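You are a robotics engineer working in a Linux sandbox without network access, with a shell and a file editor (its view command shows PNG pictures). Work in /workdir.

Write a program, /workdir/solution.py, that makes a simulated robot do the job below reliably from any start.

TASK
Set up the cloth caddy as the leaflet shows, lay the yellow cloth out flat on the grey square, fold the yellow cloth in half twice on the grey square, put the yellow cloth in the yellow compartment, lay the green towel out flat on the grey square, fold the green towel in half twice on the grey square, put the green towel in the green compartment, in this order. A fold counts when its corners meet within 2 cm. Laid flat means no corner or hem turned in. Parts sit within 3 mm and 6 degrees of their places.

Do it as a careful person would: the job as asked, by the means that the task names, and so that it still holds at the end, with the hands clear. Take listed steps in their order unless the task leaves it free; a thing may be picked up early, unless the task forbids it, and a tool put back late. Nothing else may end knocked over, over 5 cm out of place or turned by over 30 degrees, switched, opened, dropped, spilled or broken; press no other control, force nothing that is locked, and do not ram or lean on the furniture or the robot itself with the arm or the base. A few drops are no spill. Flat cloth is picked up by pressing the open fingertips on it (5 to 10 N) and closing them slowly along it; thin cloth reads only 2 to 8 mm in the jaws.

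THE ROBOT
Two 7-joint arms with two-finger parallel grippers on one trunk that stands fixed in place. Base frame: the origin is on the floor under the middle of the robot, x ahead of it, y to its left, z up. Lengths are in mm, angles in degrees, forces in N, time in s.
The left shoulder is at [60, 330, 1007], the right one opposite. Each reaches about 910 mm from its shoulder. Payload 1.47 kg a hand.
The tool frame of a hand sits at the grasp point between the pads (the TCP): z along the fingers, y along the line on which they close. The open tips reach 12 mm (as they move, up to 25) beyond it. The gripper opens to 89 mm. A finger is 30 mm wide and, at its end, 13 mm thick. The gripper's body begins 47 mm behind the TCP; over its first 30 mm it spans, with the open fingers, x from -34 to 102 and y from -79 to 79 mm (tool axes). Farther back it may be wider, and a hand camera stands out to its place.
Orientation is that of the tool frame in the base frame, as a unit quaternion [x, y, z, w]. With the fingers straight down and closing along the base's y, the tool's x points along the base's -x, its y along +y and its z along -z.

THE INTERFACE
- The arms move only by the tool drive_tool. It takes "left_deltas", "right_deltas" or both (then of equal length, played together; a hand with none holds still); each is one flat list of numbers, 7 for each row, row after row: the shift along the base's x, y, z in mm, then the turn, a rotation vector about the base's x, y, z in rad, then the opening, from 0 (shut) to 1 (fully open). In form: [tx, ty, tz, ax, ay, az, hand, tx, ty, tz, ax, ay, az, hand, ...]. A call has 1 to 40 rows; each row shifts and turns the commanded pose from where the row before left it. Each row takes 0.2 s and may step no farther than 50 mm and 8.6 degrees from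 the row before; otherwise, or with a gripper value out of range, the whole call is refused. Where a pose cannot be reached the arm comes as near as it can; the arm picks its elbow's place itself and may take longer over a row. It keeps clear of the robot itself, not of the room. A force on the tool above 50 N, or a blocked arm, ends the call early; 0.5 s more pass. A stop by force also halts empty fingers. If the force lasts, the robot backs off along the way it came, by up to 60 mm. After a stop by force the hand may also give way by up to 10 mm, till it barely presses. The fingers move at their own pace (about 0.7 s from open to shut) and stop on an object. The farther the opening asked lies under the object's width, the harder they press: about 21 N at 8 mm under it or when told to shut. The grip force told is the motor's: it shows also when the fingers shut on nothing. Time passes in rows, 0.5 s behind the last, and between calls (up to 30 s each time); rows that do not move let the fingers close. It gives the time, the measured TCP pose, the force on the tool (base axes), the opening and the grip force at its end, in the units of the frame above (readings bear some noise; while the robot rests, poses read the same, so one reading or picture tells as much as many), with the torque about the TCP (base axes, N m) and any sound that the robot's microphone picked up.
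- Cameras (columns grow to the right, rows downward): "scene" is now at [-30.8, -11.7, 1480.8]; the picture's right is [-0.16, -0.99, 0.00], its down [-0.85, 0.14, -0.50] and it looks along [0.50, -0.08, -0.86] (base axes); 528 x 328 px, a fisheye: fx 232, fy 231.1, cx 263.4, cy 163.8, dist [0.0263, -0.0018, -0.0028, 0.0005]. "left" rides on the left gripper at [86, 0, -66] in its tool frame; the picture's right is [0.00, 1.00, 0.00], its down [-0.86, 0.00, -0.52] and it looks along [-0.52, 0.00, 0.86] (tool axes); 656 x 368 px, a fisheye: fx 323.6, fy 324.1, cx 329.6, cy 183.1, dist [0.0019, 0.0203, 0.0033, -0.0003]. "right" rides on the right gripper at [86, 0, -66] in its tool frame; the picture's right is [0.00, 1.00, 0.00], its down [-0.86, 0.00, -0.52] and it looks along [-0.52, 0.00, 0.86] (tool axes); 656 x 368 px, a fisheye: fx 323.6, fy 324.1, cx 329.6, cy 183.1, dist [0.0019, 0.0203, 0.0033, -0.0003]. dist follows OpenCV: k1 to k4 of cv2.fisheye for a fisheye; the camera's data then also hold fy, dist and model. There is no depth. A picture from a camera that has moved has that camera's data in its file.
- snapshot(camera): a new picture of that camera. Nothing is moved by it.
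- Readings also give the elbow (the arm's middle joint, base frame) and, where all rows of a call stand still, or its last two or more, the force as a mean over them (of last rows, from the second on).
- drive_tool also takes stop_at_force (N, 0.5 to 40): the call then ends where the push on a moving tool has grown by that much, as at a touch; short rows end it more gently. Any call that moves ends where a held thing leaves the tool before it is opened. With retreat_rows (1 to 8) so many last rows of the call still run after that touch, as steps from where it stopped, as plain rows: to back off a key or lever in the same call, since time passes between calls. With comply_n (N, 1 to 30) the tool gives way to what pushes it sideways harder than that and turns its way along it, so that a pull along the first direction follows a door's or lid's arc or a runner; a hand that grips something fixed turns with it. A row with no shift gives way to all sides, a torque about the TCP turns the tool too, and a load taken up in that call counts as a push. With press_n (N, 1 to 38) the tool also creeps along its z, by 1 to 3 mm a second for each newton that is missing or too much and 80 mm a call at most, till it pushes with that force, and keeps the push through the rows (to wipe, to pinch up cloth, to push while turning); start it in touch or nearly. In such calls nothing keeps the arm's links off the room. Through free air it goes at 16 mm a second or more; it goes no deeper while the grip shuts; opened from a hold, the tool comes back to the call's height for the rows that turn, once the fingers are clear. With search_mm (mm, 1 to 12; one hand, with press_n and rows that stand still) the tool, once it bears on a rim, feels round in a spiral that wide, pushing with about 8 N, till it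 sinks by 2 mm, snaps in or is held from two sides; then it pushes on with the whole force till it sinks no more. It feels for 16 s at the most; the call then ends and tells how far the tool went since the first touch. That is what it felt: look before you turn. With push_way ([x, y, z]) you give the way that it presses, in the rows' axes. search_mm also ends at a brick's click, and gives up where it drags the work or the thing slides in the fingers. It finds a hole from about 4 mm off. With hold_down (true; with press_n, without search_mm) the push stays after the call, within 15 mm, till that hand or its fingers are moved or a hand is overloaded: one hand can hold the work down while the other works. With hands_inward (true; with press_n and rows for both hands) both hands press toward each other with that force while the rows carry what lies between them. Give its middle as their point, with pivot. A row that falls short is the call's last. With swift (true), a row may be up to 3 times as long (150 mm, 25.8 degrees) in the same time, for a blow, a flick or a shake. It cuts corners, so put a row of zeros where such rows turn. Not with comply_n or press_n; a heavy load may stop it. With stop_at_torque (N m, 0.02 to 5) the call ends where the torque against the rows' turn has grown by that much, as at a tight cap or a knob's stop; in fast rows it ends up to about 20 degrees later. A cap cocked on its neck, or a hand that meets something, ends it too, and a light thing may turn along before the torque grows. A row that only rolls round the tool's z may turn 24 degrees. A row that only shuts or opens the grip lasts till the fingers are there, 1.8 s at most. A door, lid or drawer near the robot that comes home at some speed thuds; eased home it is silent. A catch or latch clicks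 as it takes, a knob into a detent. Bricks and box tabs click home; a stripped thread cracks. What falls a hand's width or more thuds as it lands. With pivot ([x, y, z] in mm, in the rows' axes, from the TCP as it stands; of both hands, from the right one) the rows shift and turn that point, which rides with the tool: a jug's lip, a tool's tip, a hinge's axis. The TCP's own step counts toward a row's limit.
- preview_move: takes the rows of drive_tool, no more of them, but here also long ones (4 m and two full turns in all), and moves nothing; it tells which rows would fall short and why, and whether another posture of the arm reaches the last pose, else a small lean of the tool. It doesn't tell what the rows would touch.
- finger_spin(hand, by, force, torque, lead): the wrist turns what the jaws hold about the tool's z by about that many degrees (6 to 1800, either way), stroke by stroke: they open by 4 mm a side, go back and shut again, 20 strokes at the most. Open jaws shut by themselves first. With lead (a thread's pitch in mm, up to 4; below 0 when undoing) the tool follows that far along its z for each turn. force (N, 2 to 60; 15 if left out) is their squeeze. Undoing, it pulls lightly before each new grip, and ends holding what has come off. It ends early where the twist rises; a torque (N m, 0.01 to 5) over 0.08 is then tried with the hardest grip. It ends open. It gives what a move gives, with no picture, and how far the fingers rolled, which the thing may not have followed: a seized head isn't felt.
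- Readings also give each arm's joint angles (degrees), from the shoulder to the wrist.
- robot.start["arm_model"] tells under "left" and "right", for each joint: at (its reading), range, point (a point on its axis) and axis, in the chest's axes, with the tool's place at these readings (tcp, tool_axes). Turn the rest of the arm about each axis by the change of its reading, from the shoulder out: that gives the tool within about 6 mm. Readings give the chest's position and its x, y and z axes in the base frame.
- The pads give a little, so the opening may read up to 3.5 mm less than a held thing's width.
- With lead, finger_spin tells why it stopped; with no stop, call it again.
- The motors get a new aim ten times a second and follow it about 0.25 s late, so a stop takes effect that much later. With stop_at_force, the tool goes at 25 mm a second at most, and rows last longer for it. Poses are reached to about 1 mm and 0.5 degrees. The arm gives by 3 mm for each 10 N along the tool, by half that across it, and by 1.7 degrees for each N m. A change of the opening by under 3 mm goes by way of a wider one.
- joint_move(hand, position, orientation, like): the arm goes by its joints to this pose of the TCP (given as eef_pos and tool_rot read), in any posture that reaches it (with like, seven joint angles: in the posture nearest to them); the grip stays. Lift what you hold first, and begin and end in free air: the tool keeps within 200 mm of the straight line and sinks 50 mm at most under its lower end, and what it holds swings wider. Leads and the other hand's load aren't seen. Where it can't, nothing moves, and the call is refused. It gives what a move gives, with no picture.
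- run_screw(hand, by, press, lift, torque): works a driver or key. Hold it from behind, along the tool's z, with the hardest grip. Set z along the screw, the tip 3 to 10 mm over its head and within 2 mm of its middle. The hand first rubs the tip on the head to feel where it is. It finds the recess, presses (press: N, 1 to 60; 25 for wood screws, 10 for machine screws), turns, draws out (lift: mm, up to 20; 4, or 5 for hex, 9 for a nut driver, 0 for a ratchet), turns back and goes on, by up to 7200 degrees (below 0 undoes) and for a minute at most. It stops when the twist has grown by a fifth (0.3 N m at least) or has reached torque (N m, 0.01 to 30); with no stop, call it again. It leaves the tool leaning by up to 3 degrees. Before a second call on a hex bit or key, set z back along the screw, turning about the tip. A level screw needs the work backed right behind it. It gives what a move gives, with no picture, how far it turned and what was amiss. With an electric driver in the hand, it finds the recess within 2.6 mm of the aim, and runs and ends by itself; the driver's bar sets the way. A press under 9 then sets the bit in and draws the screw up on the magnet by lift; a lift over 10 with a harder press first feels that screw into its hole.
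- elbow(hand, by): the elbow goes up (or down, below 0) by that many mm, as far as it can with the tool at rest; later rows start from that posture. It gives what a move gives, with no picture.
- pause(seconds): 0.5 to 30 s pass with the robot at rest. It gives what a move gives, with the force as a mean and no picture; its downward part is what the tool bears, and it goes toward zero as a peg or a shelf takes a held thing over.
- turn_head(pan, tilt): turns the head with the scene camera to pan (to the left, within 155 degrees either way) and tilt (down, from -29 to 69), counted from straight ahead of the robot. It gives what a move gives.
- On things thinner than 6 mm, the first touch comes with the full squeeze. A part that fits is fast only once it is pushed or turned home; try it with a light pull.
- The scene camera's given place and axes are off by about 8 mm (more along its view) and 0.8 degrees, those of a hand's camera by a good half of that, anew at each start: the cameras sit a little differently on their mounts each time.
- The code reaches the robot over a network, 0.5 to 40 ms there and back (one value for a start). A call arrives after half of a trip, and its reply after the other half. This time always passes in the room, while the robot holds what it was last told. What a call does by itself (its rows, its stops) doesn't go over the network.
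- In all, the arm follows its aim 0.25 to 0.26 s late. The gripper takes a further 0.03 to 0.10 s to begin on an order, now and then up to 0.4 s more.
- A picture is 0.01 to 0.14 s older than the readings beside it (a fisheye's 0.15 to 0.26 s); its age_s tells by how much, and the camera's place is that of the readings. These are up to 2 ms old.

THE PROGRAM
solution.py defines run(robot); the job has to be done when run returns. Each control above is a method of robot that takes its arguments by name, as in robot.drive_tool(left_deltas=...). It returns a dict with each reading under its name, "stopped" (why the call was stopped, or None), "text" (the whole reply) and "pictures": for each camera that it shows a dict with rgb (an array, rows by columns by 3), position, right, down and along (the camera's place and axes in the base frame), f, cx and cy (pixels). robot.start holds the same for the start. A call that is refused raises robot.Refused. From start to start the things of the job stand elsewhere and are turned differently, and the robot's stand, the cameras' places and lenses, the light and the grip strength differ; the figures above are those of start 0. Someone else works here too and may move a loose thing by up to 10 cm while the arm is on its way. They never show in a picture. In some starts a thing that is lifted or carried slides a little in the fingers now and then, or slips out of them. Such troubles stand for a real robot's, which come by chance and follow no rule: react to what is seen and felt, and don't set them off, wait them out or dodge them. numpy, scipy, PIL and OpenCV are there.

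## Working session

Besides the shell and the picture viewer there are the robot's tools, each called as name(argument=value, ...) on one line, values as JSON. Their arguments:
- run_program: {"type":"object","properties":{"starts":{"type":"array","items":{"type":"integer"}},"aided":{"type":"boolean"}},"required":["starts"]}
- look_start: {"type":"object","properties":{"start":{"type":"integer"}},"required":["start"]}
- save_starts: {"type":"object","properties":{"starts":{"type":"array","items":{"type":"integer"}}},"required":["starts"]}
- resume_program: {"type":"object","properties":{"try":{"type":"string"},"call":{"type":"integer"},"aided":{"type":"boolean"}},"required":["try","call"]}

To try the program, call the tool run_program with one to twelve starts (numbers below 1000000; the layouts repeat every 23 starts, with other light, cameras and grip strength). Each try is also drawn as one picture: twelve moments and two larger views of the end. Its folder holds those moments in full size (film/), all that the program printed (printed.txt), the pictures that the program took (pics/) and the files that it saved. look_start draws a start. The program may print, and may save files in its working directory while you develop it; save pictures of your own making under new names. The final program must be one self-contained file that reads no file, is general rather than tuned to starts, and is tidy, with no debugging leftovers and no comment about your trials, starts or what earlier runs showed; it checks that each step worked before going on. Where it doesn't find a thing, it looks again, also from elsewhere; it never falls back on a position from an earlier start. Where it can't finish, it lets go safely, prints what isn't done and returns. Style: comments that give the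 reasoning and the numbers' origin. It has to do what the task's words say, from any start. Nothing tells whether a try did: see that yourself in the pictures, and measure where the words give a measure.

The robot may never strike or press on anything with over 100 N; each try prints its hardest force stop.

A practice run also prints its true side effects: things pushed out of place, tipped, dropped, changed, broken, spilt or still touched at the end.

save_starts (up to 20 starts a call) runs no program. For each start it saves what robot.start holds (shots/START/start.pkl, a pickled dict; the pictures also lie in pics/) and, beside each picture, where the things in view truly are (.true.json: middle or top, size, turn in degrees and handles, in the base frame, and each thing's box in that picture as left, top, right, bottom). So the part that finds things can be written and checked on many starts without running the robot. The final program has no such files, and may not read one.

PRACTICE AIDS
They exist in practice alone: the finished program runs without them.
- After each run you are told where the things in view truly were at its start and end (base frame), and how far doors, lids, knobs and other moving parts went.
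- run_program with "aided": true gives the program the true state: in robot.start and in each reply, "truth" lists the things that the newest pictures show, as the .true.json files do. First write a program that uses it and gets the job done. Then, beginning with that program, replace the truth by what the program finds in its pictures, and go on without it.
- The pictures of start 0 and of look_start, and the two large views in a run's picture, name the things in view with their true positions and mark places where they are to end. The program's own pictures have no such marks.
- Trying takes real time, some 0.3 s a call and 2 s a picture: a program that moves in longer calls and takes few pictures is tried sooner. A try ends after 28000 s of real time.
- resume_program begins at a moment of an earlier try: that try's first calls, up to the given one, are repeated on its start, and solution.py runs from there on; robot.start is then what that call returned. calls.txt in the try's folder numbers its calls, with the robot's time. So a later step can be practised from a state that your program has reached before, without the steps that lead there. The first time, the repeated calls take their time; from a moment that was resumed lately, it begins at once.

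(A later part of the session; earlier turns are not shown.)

```bash
cd /workdir/src; cat p5_fold.py
```

```text
    # -- folding

    def neat(self, shape, layers):
        """Whether it is folded to so many layers with its corners together, and lies as it was laid.

        Corners that are 20 apart either show as a seam or make the outline 10 too large, as one
        half grows by what the other loses.
        """
        _, length, width, turn = oblong(shape.outline)
        excess = vec(length - CLOTH * 2 / layers, width - CLOTH / 2) - 2 * self.thick
        log('  neat', layers, excess, shape.cover * CLOTH ** 2 / (length * width), shape.inner_seams)  #D
        return (np.all((excess > -16) & (excess < 10)) and shape.cover * CLOTH ** 2 > 0.9 * length * width
                and shape.inner_seams < 30 and abs(wrap(turn - SLANT - 90, 360 / layers)) < 25)

    def fold_once(self, shape):
        """Both hands lift the cloth by the ends of the crease and lay it down as it hangs, hem on hem.

        It is laid at a slant, so that the right hand reaches both ends of the strip.
        """
        arms, quad, half = self.arms, shape.quad, CLOTH / 2
        along = unit(quad[0] + quad[3] - quad[1] - quad[2])
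        places = {hand: shape.edge(quad.mean(0), SIDE[hand] * along) - 18 * SIDE[hand] * along for hand in BOTH}
        a = attitude(bearing(along))
        arms.path([{hand: self.hover(places[hand], a, self.jaw) for hand in BOTH}], wait=1)
        if not (self.unmoved(shape) and self.pinch({hand: (places[hand], a) for hand in BOTH}, self.jaw)):
            return False

        def both(middle, z, width, turn=0, lean=0):
            return {hand: (at(middle + SIDE[hand] * heading(90 + turn) * width / 2, z), attitude(90 + turn, lean, turn))
                    for hand in BOTH}

        middle, width = (places[L] + places[R]) / 2, norm(places[L] - places[R])
        if not arms.path([both(middle, half + 48, width - 3)], step=30):
            return False
        width = self.pulled_taut(both(middle, half + 48, width + 20)) - 4
        # A little nearer than the square's middle, for reach, and to the left, to keep the hand off the caddy.
        self.place = self.square + (-17, 14)
        self.shunned = -4 * heading(SLANT)      # the crease, should it have to be opened again

        def before_end(by, z):
            return both(self.place + (by + 12 - CLOTH / 4) * heading(SLANT), z, width, SLANT, 35)

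        if not (arms.path([before_end(half + 72, half + 42)], step=35, wait=3) and arms.holds(L) and arms.holds(R)):
            return False
        log('  hang', arms.opening(L), arms.opening(R))  #D
        # Swiftly, so that both hems trail and land together, and neither turns under.
        swing = ((half + 52, half + 22), (half - 15, half - 28), (70, 65), (35, 45), (12, 39), (0, 38))
        if not arms.path([before_end(*point) for point in swing], step=140, turn=20, swift=True, wait=1):
            return False
        # Drawn back half open, the upper fingers stroke the gathered ridge down flat.
        arms.grip(BOTH, 27)
        return arms.path([before_end(-38, 42), before_end(-52, 110)], step=20)

    def scoop(self, shape, edge, way, layers, jaw):
        """The right hand takes all layers by the edge that faces the bearing way.

        The inner finger holds them down while the outer one, on the table, pushes the edge up against it.
        """
        arms, inward, step = self.arms, at(-heading(way), 0), PRESSED[self.colour][layers]
        yaw, hinge = easy_yaw(R, edge, way + 90, 180), np.cross(inward, UP)
        push = 15   # half of it is the inner finger's, under which the lowest layer must not slide

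        def pose(width, up):
            # Tilted by the step so that both fingers bear; their middles are 13 farther apart than their pads.
            inner = at(edge, step + up) + (jaw - 4) * inward
            level = tips_at(inner - width / 2 * inward, attitude(yaw))
            return {R: (*swung(level, inner, hinge, np.degrees(step / (max(width, 26) + 13))), width)}

        def sunk():
            return arms.p[R][2] - pose(jaw, 0)[R][0][2]

        arms.path([{**pose(jaw, 80), L: PARK[L]}], wait=1)
        if not self.unmoved(shape):
            return False
        arms.path([pose(jaw, step + 12)])
        arms.path([pose(jaw, -12)], stop_at_force=3)
        for _ in range(4):
            # The torque tells how the push is shared: -1 if all is on the outer finger, +1 on the inner one.
            arms.press(R, push, 3)
            force = np.array(arms.last['right_ft_force'])
            torque = 1000 * np.array(arms.last['right_wrist_torque']) + np.cross(TIP * UP, force)
            share = torque @ hinge / max(force[2], 3) / (jaw / 2 + 6)
            log('   bears', step, 'off', share)  #D
            if abs(share) < 0.5:
                break
            lower = sunk()
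            step += 1.3 * np.clip(share, -1, 1)
            arms.path([pose(jaw, lower + 1)], press_n=push, push_way=[0, 0, -1])
        closing = [pose(width, sunk()) for width in np.linspace(jaw, 4 * self.thick, 7)[1:]]
        arms.path(closing + [{R: (None, None, 0)}], wait=1, press_n=push, push_way=[0, 0, -1])
        o = arms.opening(R); self.shot('scoop')  #D
        arms.lift_off([R], 6, push)
        log('  scoop', jaw, 'open', o, arms.opening(R))  #D
        # A reading thicker than the layers themselves is a fold that is jammed crosswise.
        return TOP_ONLY[self.colour] < arms.opening(R) < 5 * self.thick

    def shot(self, tag, hand=R):  #D
        cv2.imwrite(f'peek{self.arms.shots:03d}{tag}.png', self.arms.view(hand).rgb[..., ::-1])  #D

    def fold_again(self, shape, jaw):
        """Carries the strip's far end over to its near end, on an arc about the crease."""
        arms, lean = self.arms, 45
        (start, back), (goal, way) = shape.side(SLANT - 90), shape.side(SLANT + 90)
        if not self.scoop(shape, start, back, 2, jaw):
            return False
        # Aimed 4 beyond, since the outer layer loses a little on its way round the inner one.
        first = start - (jaw - 4) * heading(back)
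        last = goal - (jaw - 4 - 4) * heading(way) + 2 * heading(SLANT)
        yaw, (cos, sin) = easy_yaw(R, start, back + 90, 180), heading(lean)
        low = 4 + 2 * self.thick + 14 * sin

        def pose(angle):
            part, up = (1 - heading(angle)[0]) / 2, 0.38 * norm(last - first) * heading(angle)[1]
            a = attitude(yaw + part * wrap(way - back - 180), lean * min(1, angle / 135), way + 180)
            return {R: tips_at(at(first + part * (last - first), low + up), a)}

        self.place = goal - CLOTH / 4 * heading(way)
        if not (arms.path([pose(angle) for angle in range(15, 181, 15)], step=20, wait=2) and arms.holds(R)):
            return False
        log('  over', arms.opening(R)); self.shot('over')  #D
        # Only the upper finger opens, and strokes the end down flat as the hand draws back.
        out, p, held = at(heading(way), 0), arms.p[R], arms.opening(R)
        widths = np.linspace(held, 12 + 3.5 * self.thick + held / 3, 4)[1:]
        arms.path([{R: (p + (width - held) / 2 * (sin * UP - cos * out), None, width)} for width in widths], wait=3)
        self.shot('open')  #D
        p = arms.p[R]
        arms.path([{R: (p + 50 * out + 8 * UP,)}, {R: (p + 70 * out + 30 * UP,)}, {R: (p + 90 * out + 80 * UP, None, 70)}], step=12)
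        return True

    # -- carrying the folded pack

    def take_pack(self, shape, jaw):
        """Lifts the pack by its first crease, till it hangs. Returns the length that hangs, or None.

        Hung this way round, the second crease keeps the layers from sliding on one another.
        """
        arms, (edge, way) = self.arms, shape.side(SLANT - 180)
        if not self.scoop(shape, edge, way, 4, jaw):
            return None
        length, a = CLOTH / 2 - 12 - jaw / 2, attitude(way + 270, 12, way + 180)
        peel = ((20, 55), (60, length + 30), (60, length + 80))
        lifted = arms.path([{R: tips_at(at(edge - (jaw - 4 + by) * heading(way), z), a)} for by, z in peel], step=20)
        return length if lifted and arms.holds(R) else None

    def draw_in(self, length):
        """Draws the hanging pack over the wall into its compartment: never pushed, it can't buckle."""
        arms, centre, way = self.arms, self.caddy.compartment(self.colour), self.caddy.turn + 90

        def pose(by, z):
            return {R: tips_at(at(centre + by * heading(way), z), attitude(way + 90, 12, way))}

        over = [pose(150, length + 25), pose(INNER - 0.35 * length, WALL + 0.6 * length)]
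        down = [pose(INNER - 0.8 * length, WALL + 0.1 * length), pose(CLOTH / 4 - length, FLOOR + 3 * self.thick + 8)]
        if not (arms.path([pose(150, length + 80)], step=30, wait=2) and arms.holds(R)):
            return False
        self.shot('hang'); self.shot('hangscene', 'scene')  #D
        if not (arms.path(over, step=20) and arms.path(down, step=5, stop_at_force=6)):
            return False
        log('  laid', arms.opening(R)); self.shot('laid')  #D
        # Squeezed layers swell to more than twice their reading, and must not stay wedged between the fingers.
        arms.path([{R: (None, None, width)} for width in (26, 38, 46)], wait=2)
        arms.rise([R], 90, step=15)
        return True

    def stowed(self):
        """Seen from above, all of the cloth has to be within the rim, with no fold across its middle."""
        centre = self.caddy.compartment(self.colour)
        view, grid = self.arms.look(R, centre, 280), Grid(centre, 140)
        cv2.imwrite(f'peek{self.arms.shots:03d}stowed.png', view.rgb[..., ::-1])  #D
        off = np.abs((grid.points - centre) @ np.c_[heading(self.caddy.turn), heading(self.caddy.turn + 90)]).max(-1)
        blobs = grid.blobs(view.plan(view.colourness(self.colour), grid, WALL) > 0.5, 5000)
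        reach = max((off[blob].max() for blob in blobs if off[blob].min() < 20), default=np.inf)
        seams = (brightness_steps(view, grid, FLOOR + 3 * self.thick)[off < 32] > SEAM).sum()
        log('  stowed', reach, seams)  #D
        return reach < INNER - 3 and seams < 30

    def stow(self, shape, jaw):
        self.caddy = find_caddy(self.arms, self.caddy)
        length = self.take_pack(shape, jaw)
        if length is None:
            return False
        if self.draw_in(length) and self.stowed():
            return True
        if self.arms.last["time"] > self.cap - 150: raise Failed("capped in stow")  #D
        self.fetch_back()
        return False

    def fetch_back(self):
        """Takes what did not land well out of the compartment again, and lays it on the square."""
        arms = self.arms
        arms.rise([R], 60)
        if not arms.holds(R):
            self.caddy = find_caddy(arms, self.caddy)
            p = self.caddy.compartment(self.colour)
            self.pinch({R: (p, attitude(180 + self.caddy.turn))}, self.jaw, WALL)
        if arms.holds(R):
            arms.move(R, at(arms.p[R], 330), attitude(180, 20, azimuth(R, arms.p[R])), step=25)
            self.trail(R, 180)

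    def peek(self, shape, tag):  #D
        arms = self.arms; w = 285; a = attitude(w, 18, w); c = shape.outline[np.argmax(shape.outline @ heading(95))]  #D
        arms.path([{L: (at(c - 85 * heading(w), 180) - rotation(a).apply(CAMERA), a, FULL_OPENING), R: PARK[R]}, {L: (at(c - 85 * heading(w), 100) - rotation(a).apply(CAMERA), a)}], wait=3)  #D
        self.shot(tag, L); arms.rise([L], 100)  #D

    # -- the whole way

    def put_away(self):
        """Each look decides the next step: on if the last one worked, again if it left the cloth as it was, else anew."""
        layers, shape, misses = 1, None, 0
        for _ in range(24):
            if self.arms.last["time"] > self.cap + 30: break  #D
            if layers == 1:
                worked = self.fold_once(self.lay_flat(shape))
            else:
                # A scoop that missed has pushed the lowest layer back, so the next one reaches farther in.
                worked = (self.fold_again if layers == 2 else self.stow)(shape, SCOOP + (0, 6, -3, 10)[misses])
            log('STEP', self.colour, layers, worked, self.arms.last['time'])  #D
            if worked and layers == 4:
                return
            if worked:
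                layers, misses = 2 * layers, 0
            else:
                self.put_down()
                misses += 1
            self.tag = {1: '', 2: 'fold1', 4: 'fold2'}[layers]  #D
            shape = self.look(layers)
            if layers == 4 and worked: self.peek(shape, 'corner')  #D
            # A corner's very tip may lie over the edge; a pack, once folded there, may be taken from anywhere.
            placed = self.on_square(shape, 10) or layers == 4 and not worked
            if layers == 1 or not (self.neat(shape, layers) and placed and misses < layers):
                if layers == 4 and shape.cover < 0.33:
                    # A pack falls open when it is lifted by the top one of its four loose corners.
                    self.shunned = -4 * heading(SLANT + 45)
                    self.pull_out(shape, False, 0)
                    shape = None
                layers, misses = 1, 0
        raise Failed(f'the {self.colour} cloth could not be folded and put away')


# ---------------------------------------------------------------- the job

def let_go_safely(arms, square):
    """Lowers whatever a hand still holds onto the square, till it touches, and opens the hand."""
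    for hand in BOTH:
        if square is not None and arms.holds(hand):
            p = square + (-60, 70 * SIDE[hand])
            arms.path([{OTHER[hand]: (None, None, FULL_OPENING)}, {OTHER[hand]: PARK[OTHER[hand]]}])
            arms.path([{hand: (at(arms.p[hand], max(arms.p[hand][2], 150)),)}, {hand: (at(p, 150),)}], step=25)
            arms.move(hand, at(p, 32), stop_at_force=3)
            arms.grip([hand], 60)
    arms.rise(BOTH, 80)


def run(robot):
    arms, square = Arms(robot), None
    to_do = ['the divider', 'the yellow peg', 'the green peg', 'the yellow cloth', 'the green towel']
    try:
        square = survey(arms)
        # The leaflet's order: the divider, then each peg into the socket at the compartment of its colour.
        caddy = set_divider(arms, find_caddy(arms), square)
        to_do.pop(0)
        log('DIVIDER done', arms.last['time'])  #D
        for colour in END:
            caddy = set_peg(arms, colour, caddy, square)
            to_do.pop(0)
            log('PEG done', colour, arms.last['time'])  #D
        for colour in END:
            cloth = Cloth(arms, colour, square, caddy)
            cloth.cap = 1020; log('VARIANT')  #D
            cloth.put_away()
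            caddy = cloth.caddy
            to_do.pop(0)
    except (Failed, robot.Refused) as trouble:
        print(f'Stopped: {trouble}. Not done: {", ".join(to_do)}.')
        log('FAILED', trouble)  #D
        let_go_safely(arms, square)
    arms.path([{hand: (*PARK[hand], FULL_OPENING) for hand in BOTH}])
    log('END', arms.last['time']); arms.view('scene'); log([(n, t.get('centre'), t.get('tilt'), t.get('yaw')) for n, t in arms.truth.items() if 'peg' in n or n in ('divider', 'cloth caddy')])  #D
    if not to_do:
        print('The caddy is set up, and both cloths lie folded in their compartments.')
```

```bash
cd /workdir/src; cat p1_motion.py
```

```text
"""Sets up the cloth caddy, then flattens, folds twice and stows the yellow cloth and the green towel.

Lengths are in mm, angles in degrees, forces in N. Places are in the base frame, except that heights
are counted from the table top. "Near" and "far" are along x, as the robot sees them.
"""
from dataclasses import dataclass
from itertools import permutations

import cv2
import numpy as np
from scipy import ndimage as ndi
from scipy.optimize import least_squares
from scipy.spatial.transform import Rotation as Rot
import pickle  #D
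LOG = open('log.txt', 'a')  #D
def log(*a): print(*[np.round(x, 1).tolist() if isinstance(x, np.ndarray) else round(float(x), 2) if isinstance(x, (float, np.floating)) else x for x in a], file=LOG, flush=True)  #D

L, R = 'left', 'right'
BOTH = (L, R)
SIDE = {L: 1, R: -1}
OTHER = {L: R, R: L}

# From the robot's description.
SHOULDER = {L: (60, 330), R: (60, -330)}
FULL_OPENING = 89
TIP = 24.4                  # the shut fingertips reach this far beyond the TCP, pressed lightly
CAMERA = (86, 0, -66)       # the hand camera's place in the tool frame
CAMERA_LEAN = 29            # with the tool leaning so, the camera looks about straight down
# From its joint axes: the wrist lies this far behind the TCP, and at table height it can be
# this far from the shoulder with a little to spare.
WRIST, WRIST_REACH = 290, 706
DESK_HEIGHT = 740           # a standard desk; only the first guess, the survey feels the real height


class Failed(Exception):
    """A step could not be done, even after trying again."""


# ---------------------------------------------------------------- geometry

def vec(*numbers):
    return np.array(numbers, float)


UP = vec(0, 0, 1)


def norm(v):
    return np.linalg.norm(v, axis=-1)


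def unit(v):
    return v / (norm(v) + 1e-12)


def at(p, z):
    """The point above p at height z."""
    return vec(p[0], p[1], z)


def heading(angle):
    return vec(np.cos(np.radians(angle)), np.sin(np.radians(angle)))


def bearing(v):
    return float(np.degrees(np.arctan2(v[1], v[0])))


def wrap(angle, period=360):
    return (angle + period / 2) % period - period / 2


def cross(a, b):
    return a[..., 0] * b[..., 1] - a[..., 1] * b[..., 0]


def azimuth(hand, p):
    return bearing(p[:2] - SHOULDER[hand])


def radius(hand, p):
    return float(norm(p[:2] - SHOULDER[hand]))


def attitude(yaw, lean=0.0, way=0.0):
    """A hand's attitude as three numbers that can be added and interpolated.

    The fingers point down and close across the bearing yaw, toward which the camera looks; then
    they are swung out by lean toward the bearing way. The yaw is never wrapped, since the wrist's
    stop must not be crossed: it lies where the camera looks straight away from the shoulder.
    """
    return np.r_[yaw, lean * heading(way)]


def easy_yaw(hand, p, yaw, period=360):
    """The equal of yaw that keeps the wrist nearest the middle of its range at p."""
    middle = 180 + azimuth(hand, p)
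    return middle + wrap(yaw - middle, period)


def rotation(a):
    return (Rot.from_rotvec(np.radians([a[2], -a[1], 0])) * Rot.from_euler('z', a[0], degrees=True)
            * Rot.from_quat([0, 1, 0, 0]))


def attitude_of(rot, near_yaw):
    fingers = rot.apply(UP)
    a = attitude(0, np.degrees(np.arccos(np.clip(-fingers[2], -1, 1))), bearing(fingers))
    a[0] = near_yaw + wrap(-bearing((rotation(a).inv() * rot).apply([1, 0, 0])) - near_yaw)
    return a


def tips_at(p, a):
    """The pose (TCP, attitude) that puts the end of the fingers at p."""
    return p - TIP * rotation(a).apply(UP), a


def camera_over(p, height, yaw=180, more_lean=0):
    """The pose (TCP, attitude) from which the hand camera looks down on p."""
    a = attitude(yaw, CAMERA_LEAN + more_lean, yaw + 180)
    return at(p, height) - rotation(a).apply(CAMERA), a


def swung(pose, pivot, axis, angle):
    """The pose (TCP, attitude) turned by angle about an axis through pivot."""
    turn = Rot.from_rotvec(np.radians(angle) * axis)
    return pivot + turn.apply(pose[0] - pivot), attitude_of(turn * rotation(pose[1]), pose[1][0])


def lean_to_reach(hand, p, way):
    """The least lean toward way that brings the wrist within reach for fingers at p."""
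    for lean in range(0, 33, 2):
        if radius(hand, p[:2] - WRIST * np.sin(np.radians(lean)) * heading(way)) < WRIST_REACH:
            return lean
    return 90


# A waiting hand hangs in front of its shoulder, clear of the table and of the other arm.
PARK = {L: (vec(430, 400, 260), attitude(190)), R: (vec(430, -400, 260), attitude(170))}


# ---------------------------------------------------------------- motion

class Arms:
    """Turns waypoints into rows for drive_tool and keeps each hand's aim: p, a and jaw (in mm)."""

    def __init__(self, robot):
        self.robot, self.last = robot, robot.start
        self.level = DESK_HEIGHT
        self.mount = {camera: np.zeros(6) for camera in (L, R, 'scene')}
        self.p, self.a, self.jaw = {}, {}, {}
        self.calls = self.shots = 0  #D
        for hand in BOTH:
            # The last joint tells how far the wrist is wound up.
            wound = SIDE[hand] * self.last[hand + '_joint angles'][6]
            self.a[hand] = attitude(180 + azimuth(hand, self.place(hand)) + wound)
            self.jaw[hand] = FULL_OPENING
            self.sync(hand)

    def place(self, hand):
        return np.array(self.last[hand + '_eef_pos']) - self.level * UP

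    def turned(self, hand):
        return Rot.from_quat(self.last[hand + '_tool_rot'])

    def opening(self, hand):
        return self.last[hand + '_opening']

    def holds(self, hand):
        """Empty jaws read 0; the thinnest thing here, one layer of cloth, reads 2."""
        return self.jaw[hand] == 0 and self.opening(hand) > 0.8

    def sync(self, hand):
        self.p[hand] = self.place(hand)
        self.a[hand] = attitude_of(self.turned(hand), self.a[hand][0])

    def view(self, camera):
        reply = self.robot.snapshot(camera=camera)
        self.calls += 1; self.shots += 1; self.truth = {t['name']: t for t in reply.get('truth', [])}  #D
        pickle.dump(dict(pic=reply['pictures'][camera], level=self.level, mount=self.mount[camera], truth=self.truth, last={k: v for k, v in self.last.items() if k not in ('pictures', 'truth')}), open(f'snap_{self.shots:03d}_{camera}.pkl', 'wb'))  #D
        return View(reply['pictures'][camera], self.level, self.mount[camera])

    def rows(self, rows, **options):
        """Plays {hand: rows}. True if they ran to their end and the hands arrived."""
        for first in range(0, len(next(iter(rows.values()))), 40):
            deltas = {hand + '_deltas': np.ravel(rows[hand][first:first + 40]).astype(float).tolist() for hand in rows}
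            self.last = self.robot.drive_tool(**deltas, **options)
            self.calls += 1  #D
            if 'sound' in self.last['text'].lower() or 'heard' in self.last['text'].lower(): log('   SOUND', [l for l in self.last['text'].split('\n') if 'sound' in l.lower() or 'heard' in l.lower()])  #D
            if self.last['stopped']:
                if 'as much as was asked' not in self.last['stopped']: log('   STOP', self.calls, self.last['stopped'])  #D
                break
        arrived = not self.last['stopped']
        for hand in rows:
            off = np.degrees((self.turned(hand) * rotation(self.a[hand]).inv()).magnitude())
            short = norm(self.place(hand) - self.p[hand]) > 12 or off > 3
            if not getattr(self, 'quiet', 0) and short and not self.last['stopped'] and 'press_n' not in options: log('   SHORT', self.calls, hand, self.p[hand], self.a[hand], self.place(hand), off, self.last[hand + '_joint angles'])  #D
            if short or self.last['stopped'] or 'press_n' in options:
                self.sync(hand)
            arrived &= not short
        return arrived

    def path(self, waypoints, step=48, turn=8.3, wait=0, **options):
        """Goes through waypoints {hand: (p, a, jaw)}; what is None or left out stays as it is.

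        step and turn are the most for one row, just under drive_tool's limits; wait adds still rows.
        """
        hands = [hand for hand in BOTH if any(hand in w for w in waypoints)]
        rows = {hand: [] for hand in hands}
        for w in waypoints:
            goal = {}
            for hand in hands:
                given = (*w.get(hand, ()), None, None, None)
                now = (self.p[hand], self.a[hand], self.jaw[hand])
                goal[hand] = [old if new is None else new for old, new in zip(now, given)]
            n = max(1, *(int(np.ceil(norm(goal[hand][0] - self.p[hand]) / step - 1e-6)) for hand in hands))
            while True:
                turns = {}
                for hand in hands:
                    stages = [rotation(a) for a in np.linspace(self.a[hand], goal[hand][1], n + 1)]
                    turns[hand] = [(b * a.inv()).as_rotvec() for a, b in zip(stages, stages[1:])]
                most = np.degrees(norm(np.array(list(turns.values()))).max())
                if most <= turn:
                    break
                n = max(n + 1, int(n * most / turn))
            for hand in hands:
                p, a, jaw = goal[hand]
                rows[hand] += [[*(p - self.p[hand]) / n, *t, jaw / FULL_OPENING] for t in turns[hand]]
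                self.p[hand], self.a[hand], self.jaw[hand] = p, a, jaw
        for hand in hands:
            rows[hand] += [[0] * 6 + [self.jaw[hand] / FULL_OPENING]] * wait
        return self.rows(rows, **options)

    def move(self, hand, p=None, a=None, jaw=None, **options):
        return self.path([{hand: (p, a, jaw)}], **options)

    def rise(self, hands, by, **options):
        return self.path([{hand: (self.p[hand] + by * UP,) for hand in hands}], **options)

    def lift_off(self, hands, by, force):
        """Rises from a push. The outstretched arm gives by up to 0.9 mm a newton, so its aim is read anew."""
        self.quiet = 1  #D
        self.rise(hands, by + 0.9 * force, wait=1)
        self.quiet = 0  #D
        for hand in hands:
            self.sync(hand)

    def grip(self, hands, jaw):
        self.path([{hand: (None, None, jaw) for hand in hands}])

    def settle(self, hand, p, a, jaw=None):
        """Goes to a pose and takes out what the arm missed it by, down to its steps of about 1 mm."""
        arrived = self.move(hand, p, a, jaw, wait=2)
        for _ in range(3):
            if not arrived or norm(self.place(hand) - p) < 1:
                break
            self.sync(hand)
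            arrived = self.move(hand, p, a, wait=1)
        return arrived

    def press(self, hand, force, rows=4, **options):
        still = [0] * 6 + [self.jaw[hand] / FULL_OPENING]
        self.rows({hand: [still] * rows}, press_n=force, push_way=[0, 0, -1], **options)

    def feel(self, hand, p, a, force):
        """Presses the shut fingertips on what should be at p and returns the height found."""
        self.move(hand, *tips_at(p + 50 * UP, a), 0, wait=1)
        if self.move(hand, *tips_at(p + 12 * UP, a), stop_at_force=5):
            self.move(hand, *tips_at(p - 7 * UP, a), step=2.5, stop_at_force=3)
        if self.last['stopped']:
            self.press(hand, force)
        height = (self.place(hand) + TIP * self.turned(hand).apply(UP))[2]
        log('   feel', p, height, self.last[hand + '_ft_force'])  #D
        self.lift_off([hand], 30, force)
        return height

    def look(self, hand, p, height, yaw=180, more_lean=0):
        """A hand's picture of p from above; the still rows outlast the picture's lag of 0.26 s."""
        jaw = 0 if self.holds(hand) else FULL_OPENING
        self.path([{hand: (*camera_over(p, height, yaw, more_lean), jaw), OTHER[hand]: PARK[OTHER[hand]]}], wait=3)
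        return self.view(hand)

    def untwist(self, hand):
        """Long turns can leave the elbow swung aside, where the arm soon runs out of reach."""
        joints = self.last[hand + '_joint angles']
        if abs(joints[2]) > 50 or abs(joints[4]) > 75:
            plain = [azimuth(hand, self.p[hand]), 10, 0, 100, 0, 60, 0]
            try:
                self.last = self.robot.joint_move(hand=hand, position=(self.p[hand] + self.level * UP).tolist(),
                                                  orientation=rotation(self.a[hand]).as_quat().tolist(), like=plain)
            except self.robot.Refused:
                log('   untwist refused', hand, joints)  #D
                return
            self.calls += 1; log('   untwist', hand, joints, self.last[hand + '_joint angles'])  #D
            self.sync(hand)
```

```bash
cd /workdir/src; sed -n 268,284p p4_cloth.py; cat ../dev/lg.sh ../dev/mk.sh; ls /workdir /workdir/dev | head -120; cat m_scoop.py
```

```text
        view, grid = self.arms.view(hand), Grid(corner.tip, within + 40)
        mask = self.shown(view, grid, 2)
        if mask.sum() < 500:
            return None
        same = [c for c in corners_of(outline_of(mask, grid), 22) if norm(c.tip - corner.tip) < within and c.inward @ corner.inward > 0.6]
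        if same and corner.angle:
            return min(same, key=lambda c: norm(c.tip - corner.tip) + 4 * c.doubt)
        return corner if mask[norm(grid.points - corner.tip - 32 * corner.inward) < 5].any() else None

    def take_corner(self, hand, corner, within=45, **wishes):
        """Returns the corner as it was taken, or None."""
        for jaw in self.jaw + vec(0, 5, 10):
            self.arms.move(hand, *self.hover(*self.corner_pose(hand, corner, jaw, **wishes), jaw), wait=1)
            corner = self.seen_again(hand, corner, within)
            if corner is None:
                break
            pose = self.corner_pose(hand, corner, jaw, **wishes)
#!/bin/bash
# lg.sh run starts... : cloth part of the logs, compact
r=$1; shift
for k in "$@"; do echo "== $k: $(awk '/VARIANT/{p=1} p{print}' /workdir/runs/${r}_start$k/log.txt | grep -v -e untwist -e ^caddy -e '  pinch' -e stretched -e '  low' -e bears -e '  hang' -e '^\[' -e feel -e '  over' | sed -E 's/look ([0-9]+[_a-z0-9]*) t [0-9.]+ cover ([0-9.]+).*/\1:\2/; s/STEP (yellow|green) ([0-9]) (True|False|None) ([0-9]+).*/<\2\3@\4>/; s/scoop ([0-9]+) open [0-9.]+/sc/; s/unmoved/u/; s/FLAT.*/FLAT/; s/(SHORT [0-9]+ [a-z]+).*/\1/; s/; the commanded.*//' | tr '\n' ' ' | sed 's/  */ /g')"; done
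#!/bin/bash
cat "$@" > /workdir/solution.py
python3 -m pyflakes /workdir/solution.py 2>/dev/null || python3 -c "import ast;ast.parse(open('/workdir/solution.py').read())"
/workdir:
__pycache__
dev
pics
runs
shots
solution.py
src
start0

/workdir/dev:
args.txt
base.py
cal.py
cl.py
cl2.py
cl3.py
cl4.py
cl5.py
e1.py
e10.py
e11.py
e2.py
e3.py
e4.py
e5.py
e6.py
e7.py
e8.py
e9.py
kin.py
lg.sh
lib.py
m.png
m2.py
m3.py
m4.py
m5.py
m6.py
m_a.png
mk.sh
mock.py
mont.py
o
p3_v28.py
p4_v26.py
p4_v27.py
p4_v28.py
p4_v29.py
p5_mid.py
p5_v27.py
p5_v28.py
p5_v29.py
sc.py
scenes0.png
scenes1.png
summ.py
t.png
t1.py
t10.py
t11.py
t12.py
t13.py
t14.py
t2.png
t2.py
t20.py
t3.py
t4.py
t5.py
t6.py
t7.py
t8.py
t9.py
tc.py
tr.py
ts.py
tsq.py
tun.py
v1.py
v2.py
v3.py
v4.py
v5.py
vis.py
xs.py


import random
def trial(c, edge, way, jaw, force, step, tag):
    arms, inward = c.arms, at(-heading(way), 0)
    yaw, hinge = easy_yaw(R, edge, way + 90, 180), np.cross(inward, UP)
    def pose(width, up):
        inner = at(edge, step + up) + (jaw - 4) * inward
        level = tips_at(inner - width / 2 * inward, attitude(yaw))
        return {R: (*swung(level, inner, hinge, np.degrees(step / (max(width, 26) + 13))), width)}
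    def sunk():
        return arms.p[R][2] - pose(jaw, 0)[R][0][2]
    if not arms.path([{**pose(jaw, 70), L: PARK[L]}, pose(jaw, step + 12)], wait=1):
        log('TRIAL unreachable', tag); return
    arms.path([pose(jaw, -12)], stop_at_force=3)
    arms.press(R, force, 3)
    f = np.array(arms.last['right_ft_force']); torque = 1000 * np.array(arms.last['right_wrist_torque']) + np.cross(TIP * UP, f)
    share = torque @ hinge / max(f[2], 3) / (jaw / 2 + 6); low = sunk()
    off = (arms.place(R) - pose(jaw, 0)[R][0]) @ inward
    arms.path([pose(width, low) for width in np.linspace(jaw, 4 * c.thick, 7)[1:]] + [{R: (None, None, 0)}], wait=1, press_n=force, push_way=[0, 0, -1])
    o = arms.opening(R)
    arms.lift_off([R], 6, force)
    p = arms.p[R]
    arms.move(R, p + 50 * UP + 22 * inward, step=20, wait=3)
    view = arms.view(R); cv2.imwrite(f'peek{arms.shots:03d}lift.png', view.rgb[..., ::-1])
    grid = Grid(edge, 90); d = grid.points - edge
    zone = (np.abs(d @ inward[:2] - 14) < 14) & (np.abs(cross(d, inward[:2])) < 45)
    left = (c.shown(view, grid, 0) & zone).sum(); white = view.plan(view.whiteness(), grid, 0)
    log('TRIAL', arms.shots, tag, jaw, force, step, 'share', share, 'off', off, 'open', o, arms.opening(R), 'left', left, 'bare', ((white > 0.5 * np.percentile(white, 98)) & zone).sum(), 'edge', edge, way)
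    arms.move(R, p - 4 * UP, step=20)
    arms.path([pose(width, 3) for width in np.linspace(16, jaw + 4, 4)], wait=1)
    arms.rise([R], 70)


def scoop_experiment(robot, arms, k):
    rng = random.Random(k)
    square = survey(arms); c = Cloth(arms, 'yellow', square, find_caddy(arms)); c.cap = 720; shape = None; log('VARIANT')
    combos = []; cycle = 0
    while arms.last['time'] < 700:
        shape = c.lay_flat(shape)
        if not c.fold_once(shape):
            c.put_down(); shape = None; continue
        c.tag = 'fold1'; shape = c.look(2)
        if not c.neat(shape, 2): continue
        for tag, way, along in (('far', SLANT - 90, 0), ('near', SLANT + 90, 0), ('hemA', SLANT, 35), ('hemB', SLANT, -35)):
            if not combos:
                combos = [(j, f, s) for j in (46, 50, 54, 60) for f in (9, 16) for s in (2.2, 3.2)]; rng.shuffle(combos)
            if tag[:3] == 'hem': c.tag = 'fold1'; shape = c.look(2)
            edge, way = shape.side(way)
            edge = shape.edge(edge + along * heading(way + 90) - 30 * heading(way), heading(way))
            trial(c, edge, way, *combos.pop(), f'{tag}{cycle}')
        cycle += 1; c.tag = ''; shape = None


def green_experiment(robot, arms, k):
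    square = survey(arms)
    caddy = set_divider(arms, find_caddy(arms), square); log('DIVIDER done', arms.last['time'])
    n = k
    y = Cloth(arms, 'yellow', square, caddy); sh = y.look(); p = sh.centre
    if y.pinch({L: (p, attitude(180))}, 60, 60):
        arms.path([{L: (at(p, 230),)}, {L: (at(square + (-130, 480), 200),)}, {L: (at(square + (-130, 560), 80),)}])
    y.let_go([L])
    while arms.last['time'] < 650:
        c = Cloth(arms, 'green', square, caddy); c.cap = 740; c.how = ((46, 46), (49, 50), (43, 46))[n % 3]; n += 1; log('VARIANT', c.how)
        c.put_away(); caddy = c.caddy
        if arms.last['time'] < 560:
            c.fetch_back()
        else: break


def run(robot):
    arms, k = Arms(robot), layout_of(robot)
    try:
        (scoop_experiment if k in (0, 1, 2, 3, 4, 6, 7, 8, 9, 10, 11, 13) else green_experiment)(robot, arms, k)
    except Failed as trouble:
        log('FAILED', trouble)
    log('END', arms.last['time'])
```

```bash
cd /workdir; dev/lg.sh 030 102 103 108 2>&1 | cut -c1-190 | head -230
```

```text
== 102: VARIANT 029:0.38 031_d:0.36 034_s:0.99 FLAT u 0 <1True@337> 036fold1:0.5 neat 2 [-0.9, -2.6] 0.98 0 u 0 sc 6.3 <2True@363> 041fold2:0.25 neat 4 [0.0, -1.6] 0.96 0 u 0 sc 8.4 laid 7.8
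== 103: VARIANT 028:0.34 031_d:0.27 035_x:0.39 038_t:0.39 040_d:0.4 crowded 141.33 043_x:0.4 045_t:0.36 049_x:0.36 052_d:0.25 055_t:0.32 057_d:0.31 crowded 103.37 061_x:0.39 063_t:0.28 067_s
== 108: VARIANT 027:0.36 030_d:0.41 033_s:0.64 036_s:0.95 039_s:0.99 FLAT u 0 <1True@412> 041fold1:0.5 neat 2 [0.2, -2.7] 0.98 0 u 0 sc 2.8 <2False@430> 044fold1:0.48 neat 2 [-2.2, -2.8] 0.9
```

```bash
cd /workdir; dev/lg.sh 030 100 101 102 103 104 105 106 107 108 109 110 111 2>&1 | sed -E 's/neat [24] \[[^]]*\] [0-9.]+ [0-9]+//g; s/u [0-9]+ //g; s/stowed [0-9.]+ [0-9]+//g; s/laid [0-9.]+//g; s/  */ /g'; cat dev/m6.py
```

```text
== 100: VARIANT 027:0.38 029_d:0.43 032_s:0.62 035_s:0.98 FLAT <1True@342> 037fold1:0.49 sc 6.3 <2True@368> 042fold2:0.24 sc 8.8 <4True@412> VARIANT 052:0.35 054_d:0.52 057_s:1.0 FLAT <1True@496> 059fold1:0.51 sc 10.4 <2True@522> 064fold2:0.26 068_t:0.45 070_d:0.42 073_x:0.53 076_s:0.99 FLAT <1True@692> 078fold1:0.51 sc 10.5 <2True@717> 083fold2:0.26 sc 9.7 <4True@761> END 763.6 
== 101: VARIANT 027:0.37 030_d:0.41 034_s:0.35 036_t:0.43 crowded 129.37 039_x:0.43 crowded 142.39 042_x:0.38 044_d:0.45 047_s:0.93 050_s:0.98 FLAT <1True@512> 052fold1:0.5 sc 5.8 <2True@537> 057fold2:0.25 sc 8.1 <4True@585> VARIANT 067:0.35 069_d:0.6 072_s:0.99 FLAT <1True@676> 074fold1:0.51 sc 12.8 <2True@702> 079fold2:0.26 sc 11.7 <4True@747> END 750.2 
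== 102: VARIANT 029:0.38 031_d:0.36 034_s:0.99 FLAT <1True@337> 036fold1:0.5 sc 6.3 <2True@363> 041fold2:0.25 sc 8.4 <4True@408> VARIANT 051:0.4 053_d:0.44 crowded 138.4 057_x:0.46 059_t:0.41 063_s:0.81 066_s:0.97 069_s:1.01 FLAT <1True@662> 071fold1:0.51 sc 8.4 <2True@686> 076fold2:0.27 080_t:0.42 083_d:0.39 crowded 106.68 087_x:0.43 089_t:0.4 092_s:0.52 crowded 103.24 096_x:0.47 099_t:0.42 102_d:0.37 106_s:0.45 109_t:0.5 112_s:0.79 FAILED the green cloth could not be laid flat END 1040.5 
== 103: VARIANT 028:0.34 031_d:0.27 035_x:0.39 038_t:0.39 040_d:0.4 crowded 141.33 043_x:0.4 045_t:0.36 049_x:0.36 052_d:0.25 055_t:0.32 057_d:0.31 crowded 103.37 061_x:0.39 063_t:0.28 067_s:0.33 070_x:0.33 072_d:0.3 075_s:0.5 078_x:0.36 081_t:0.24 083_d:0.23 087_s:0.47 090_x:0.79 093_s:0.96 096_s:0.97 FLAT <1True@968> 098fold1:0.49 sc 5.3 <2True@993> 103fold2:0.25 sc 8.8 <4True@1037> VARIANT 113:0.36 FAILED the green cloth could not be laid flat END 1045.8 
== 104: VARIANT 029:0.35 031_d:0.7 034_s:0.97 FLAT <1True@308> 036fold1:0.49 sc 6.9 <2True@333> 041fold2:0.25 sc 8.5 <4True@375> VARIANT 051:0.39 053_d:0.6 056_s:1.0 FLAT <1True@463> 058fold1:0.51 sc 7.4 <2False@481> 061fold1:0.51 sc 7.6 <2False@497> 064fold1:0.5 068_s:0.48 crowded 141.09 071_x:0.48 073_t:0.38 076_s:0.92 079_s:1.01 FLAT <1True@682> 081fold1:0.52 sc 7.1 <2False@698> 084fold1:0.51 sc 7.6 <2False@713> 087fold1:0.51 090_s:1.01 FLAT <1True@780> 092fold1:0.51 sc 7.9 <2False@797> 095fold1:0.51 sc 8.3 <2True@824> 100fold2:0.25 104_t:0.49 107_d:0.39 111_x:0.46 113_t:0.38 116_x:0.53 120_x:0.43 122_t:0.51 FAILED the green cloth could not be laid flat END 1038.2 
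== 105: VARIANT 030:0.38 032_d:0.58 035_s:0.98 FLAT <1True@381> 037fold1:0.5 sc 8.0 <2True@410> 042fold2:0.25 sc 8.7 <4True@457> VARIANT SHORT 255 left 052:0.38 054_d:0.57 057_s:0.99 FLAT <1True@550> 059fold1:0.51 sc 7.0 <2False@565> 062fold1:0.5 sc 7.6 <2False@581> 065fold1:0.49 069_s:0.5 073_s:0.49 076_t:0.41 079_s:0.65 082_s:0.99 FLAT <1True@792> 084fold1:0.51 sc 5.7 <2False@807> 087fold1:0.5 sc 8.3 <2True@834> 092fold2:0.26 096_t:0.51 098_d:0.48 102_s:0.49 104_t:0.39 108_s:0.43 112_s:0.5 FAILED the green cloth could not be laid flat END 1037.1 
== 106: VARIANT 027:0.38 030_d:0.36 034_x:0.59 037_s:0.96 040_s:1.0 FLAT <1True@381> 042fold1:0.5 sc 6.6 <2True@406> 047fold2:0.26 sc 8.5 <4True@450> VARIANT 057:0.33 059_d:0.61 062_s:0.98 FLAT <1True@544> 064fold1:0.5 sc 11.6 <2True@569> 069fold2:0.26 sc 12.0 <4True@613> END 614.9 
== 107: VARIANT 031:0.37 033_d:0.53 036_s:0.97 FLAT <1True@353> 038fold1:0.49 sc 7.4 <2True@380> 043fold2:0.25 sc 8.5 <4True@427> VARIANT 053:0.38 055_d:0.54 058_s:1.0 FLAT <1True@511> 060fold1:0.51 sc 10.0 <2True@536> 065fold2:0.26 sc 9.6 <4True@582> END 585.1 
== 108: VARIANT 027:0.36 030_d:0.41 033_s:0.64 036_s:0.95 039_s:0.99 FLAT <1True@412> 041fold1:0.5 sc 2.8 <2False@430> 044fold1:0.48 sc 3.5 <2False@448> 047fold1:0.45 050_s:0.54 054_s:0.38 056_t:0.3 060_x:0.32 063_x:0.32 065_d:0.35 crowded 108.29 068_x:0.34 072_x:0.33 074_t:0.33 078_s:0.44 081_s:0.5 085_s:0.49 087_t:0.48 091_s:0.54 094_s:0.71 097_s:0.74 FAILED the yellow cloth could not be laid flat END 1054.6 
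== 109: VARIANT 028:0.41 031_d:0.42 034_s:0.98 FLAT <1True@309> 036fold1:0.49 sc 3.1 <2False@328> 039fold1:0.45 042_s:0.96 045_s:0.97 FLAT <1True@435> 047fold1:0.49 sc 3.9 <2False@452> 050fold1:0.47 sc 3.3 <2False@470> 053fold1:0.47 056_s:0.94 059_s:0.97 FLAT <1True@580> 061fold1:0.5 sc 6.6 <2True@608> 066fold2:0.25 sc 3.5 <4False@642> 071fold2:0.24 sc 6.2 <4True@692> VARIANT 080:0.36 082_d:0.48 085_s:1.0 FLAT <1True@779> 087fold1:0.51 sc 8.5 <2True@807> 092fold2:0.26 sc 13.1 <4True@851> END 853.9 
== 110: VARIANT 027:0.35 029_d:0.4 033_x:0.41 035_t:0.47 crowded 116.83 038_x:0.44 042_s:0.64 045_x:0.64 048_s:0.97 FLAT <1True@465> 050fold1:0.49 sc 2.7 <2False@479> 053fold1:0.45 056_s:0.98 059_s:0.97 062_k:0.98 FLAT <1True@624> 064fold1:0.5 sc 5.9 <2True@648> 069fold2:0.25 072_t:0.41 076_s:0.59 crowded 147.66 080_x:0.62 crowded 143.01 083_x:0.49 085_t:0.33 crowded 145.63 088_x:0.34 crowded 131.98 091_x:0.34 093_t:0.45 096_s:0.58 099_x:0.54 101_t:0.29 104_t:0.37 FAILED the yellow cloth could not be laid flat END 1030.0 
== 111: VARIANT 027:0.36 029_d:0.46 033_s:0.85 036_s:0.91 crowded 145.46 040_x:0.94 043_s:0.97 046_k:0.97 FLAT <1True@457> 048fold1:0.49 sc 6.2 <2True@482> 053fold2:0.25 056_t:0.29 060_s:0.28 063_x:0.3 065_t:0.26 crowded 148.76 068_x:0.28 crowded 138.2 071_x:0.3 073_d:0.3 076_x:0.28 079_x:0.27 081_t:0.47 084_s:0.78 087_s:0.95 090_s:0.97 FLAT <1True@945> 092fold1:0.49 sc 7.3 <2True@969> 097fold2:0.25 sc 8.8 <4True@1014> VARIANT 107:0.35 FAILED the green cloth could not be laid flat END 1025.2 
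import cv2,glob,numpy as np,re,sys
S=int(sys.argv[1]); ims=[]
for a in sys.argv[2:]:
    run,k,r=a.split(':'); lo,hi=map(int,r.split('-'))
    for f in sorted(glob.glob(f'/workdir/runs/{run}_start{k}/top*.png')):
        if lo<=int(re.findall(r'top(\d+)',f)[0])<=hi:
            im=cv2.imread(f); c=im.shape[0]//2; im=cv2.resize(im[c-215:c+215,c-215:c+215],(S,S),interpolation=cv2.INTER_AREA); cv2.putText(im,f'{k}:'+f.split('top')[1][:-4],(4,14),0,0.5,(0,0,255),1); ims.append(im)
n=1970//S
while len(ims)%n: ims.append(ims[0]*0)
cv2.imwrite('/workdir/dev/m.png',np.vstack([np.hstack(ims[i:i+n]) for i in range(0,len(ims),n)]))
```

```bash
cd /workdir; python3 dev/m6.py 246 030:103:28-97 030:110:69-105 030:111:53-91
```

```text
(no output)
```

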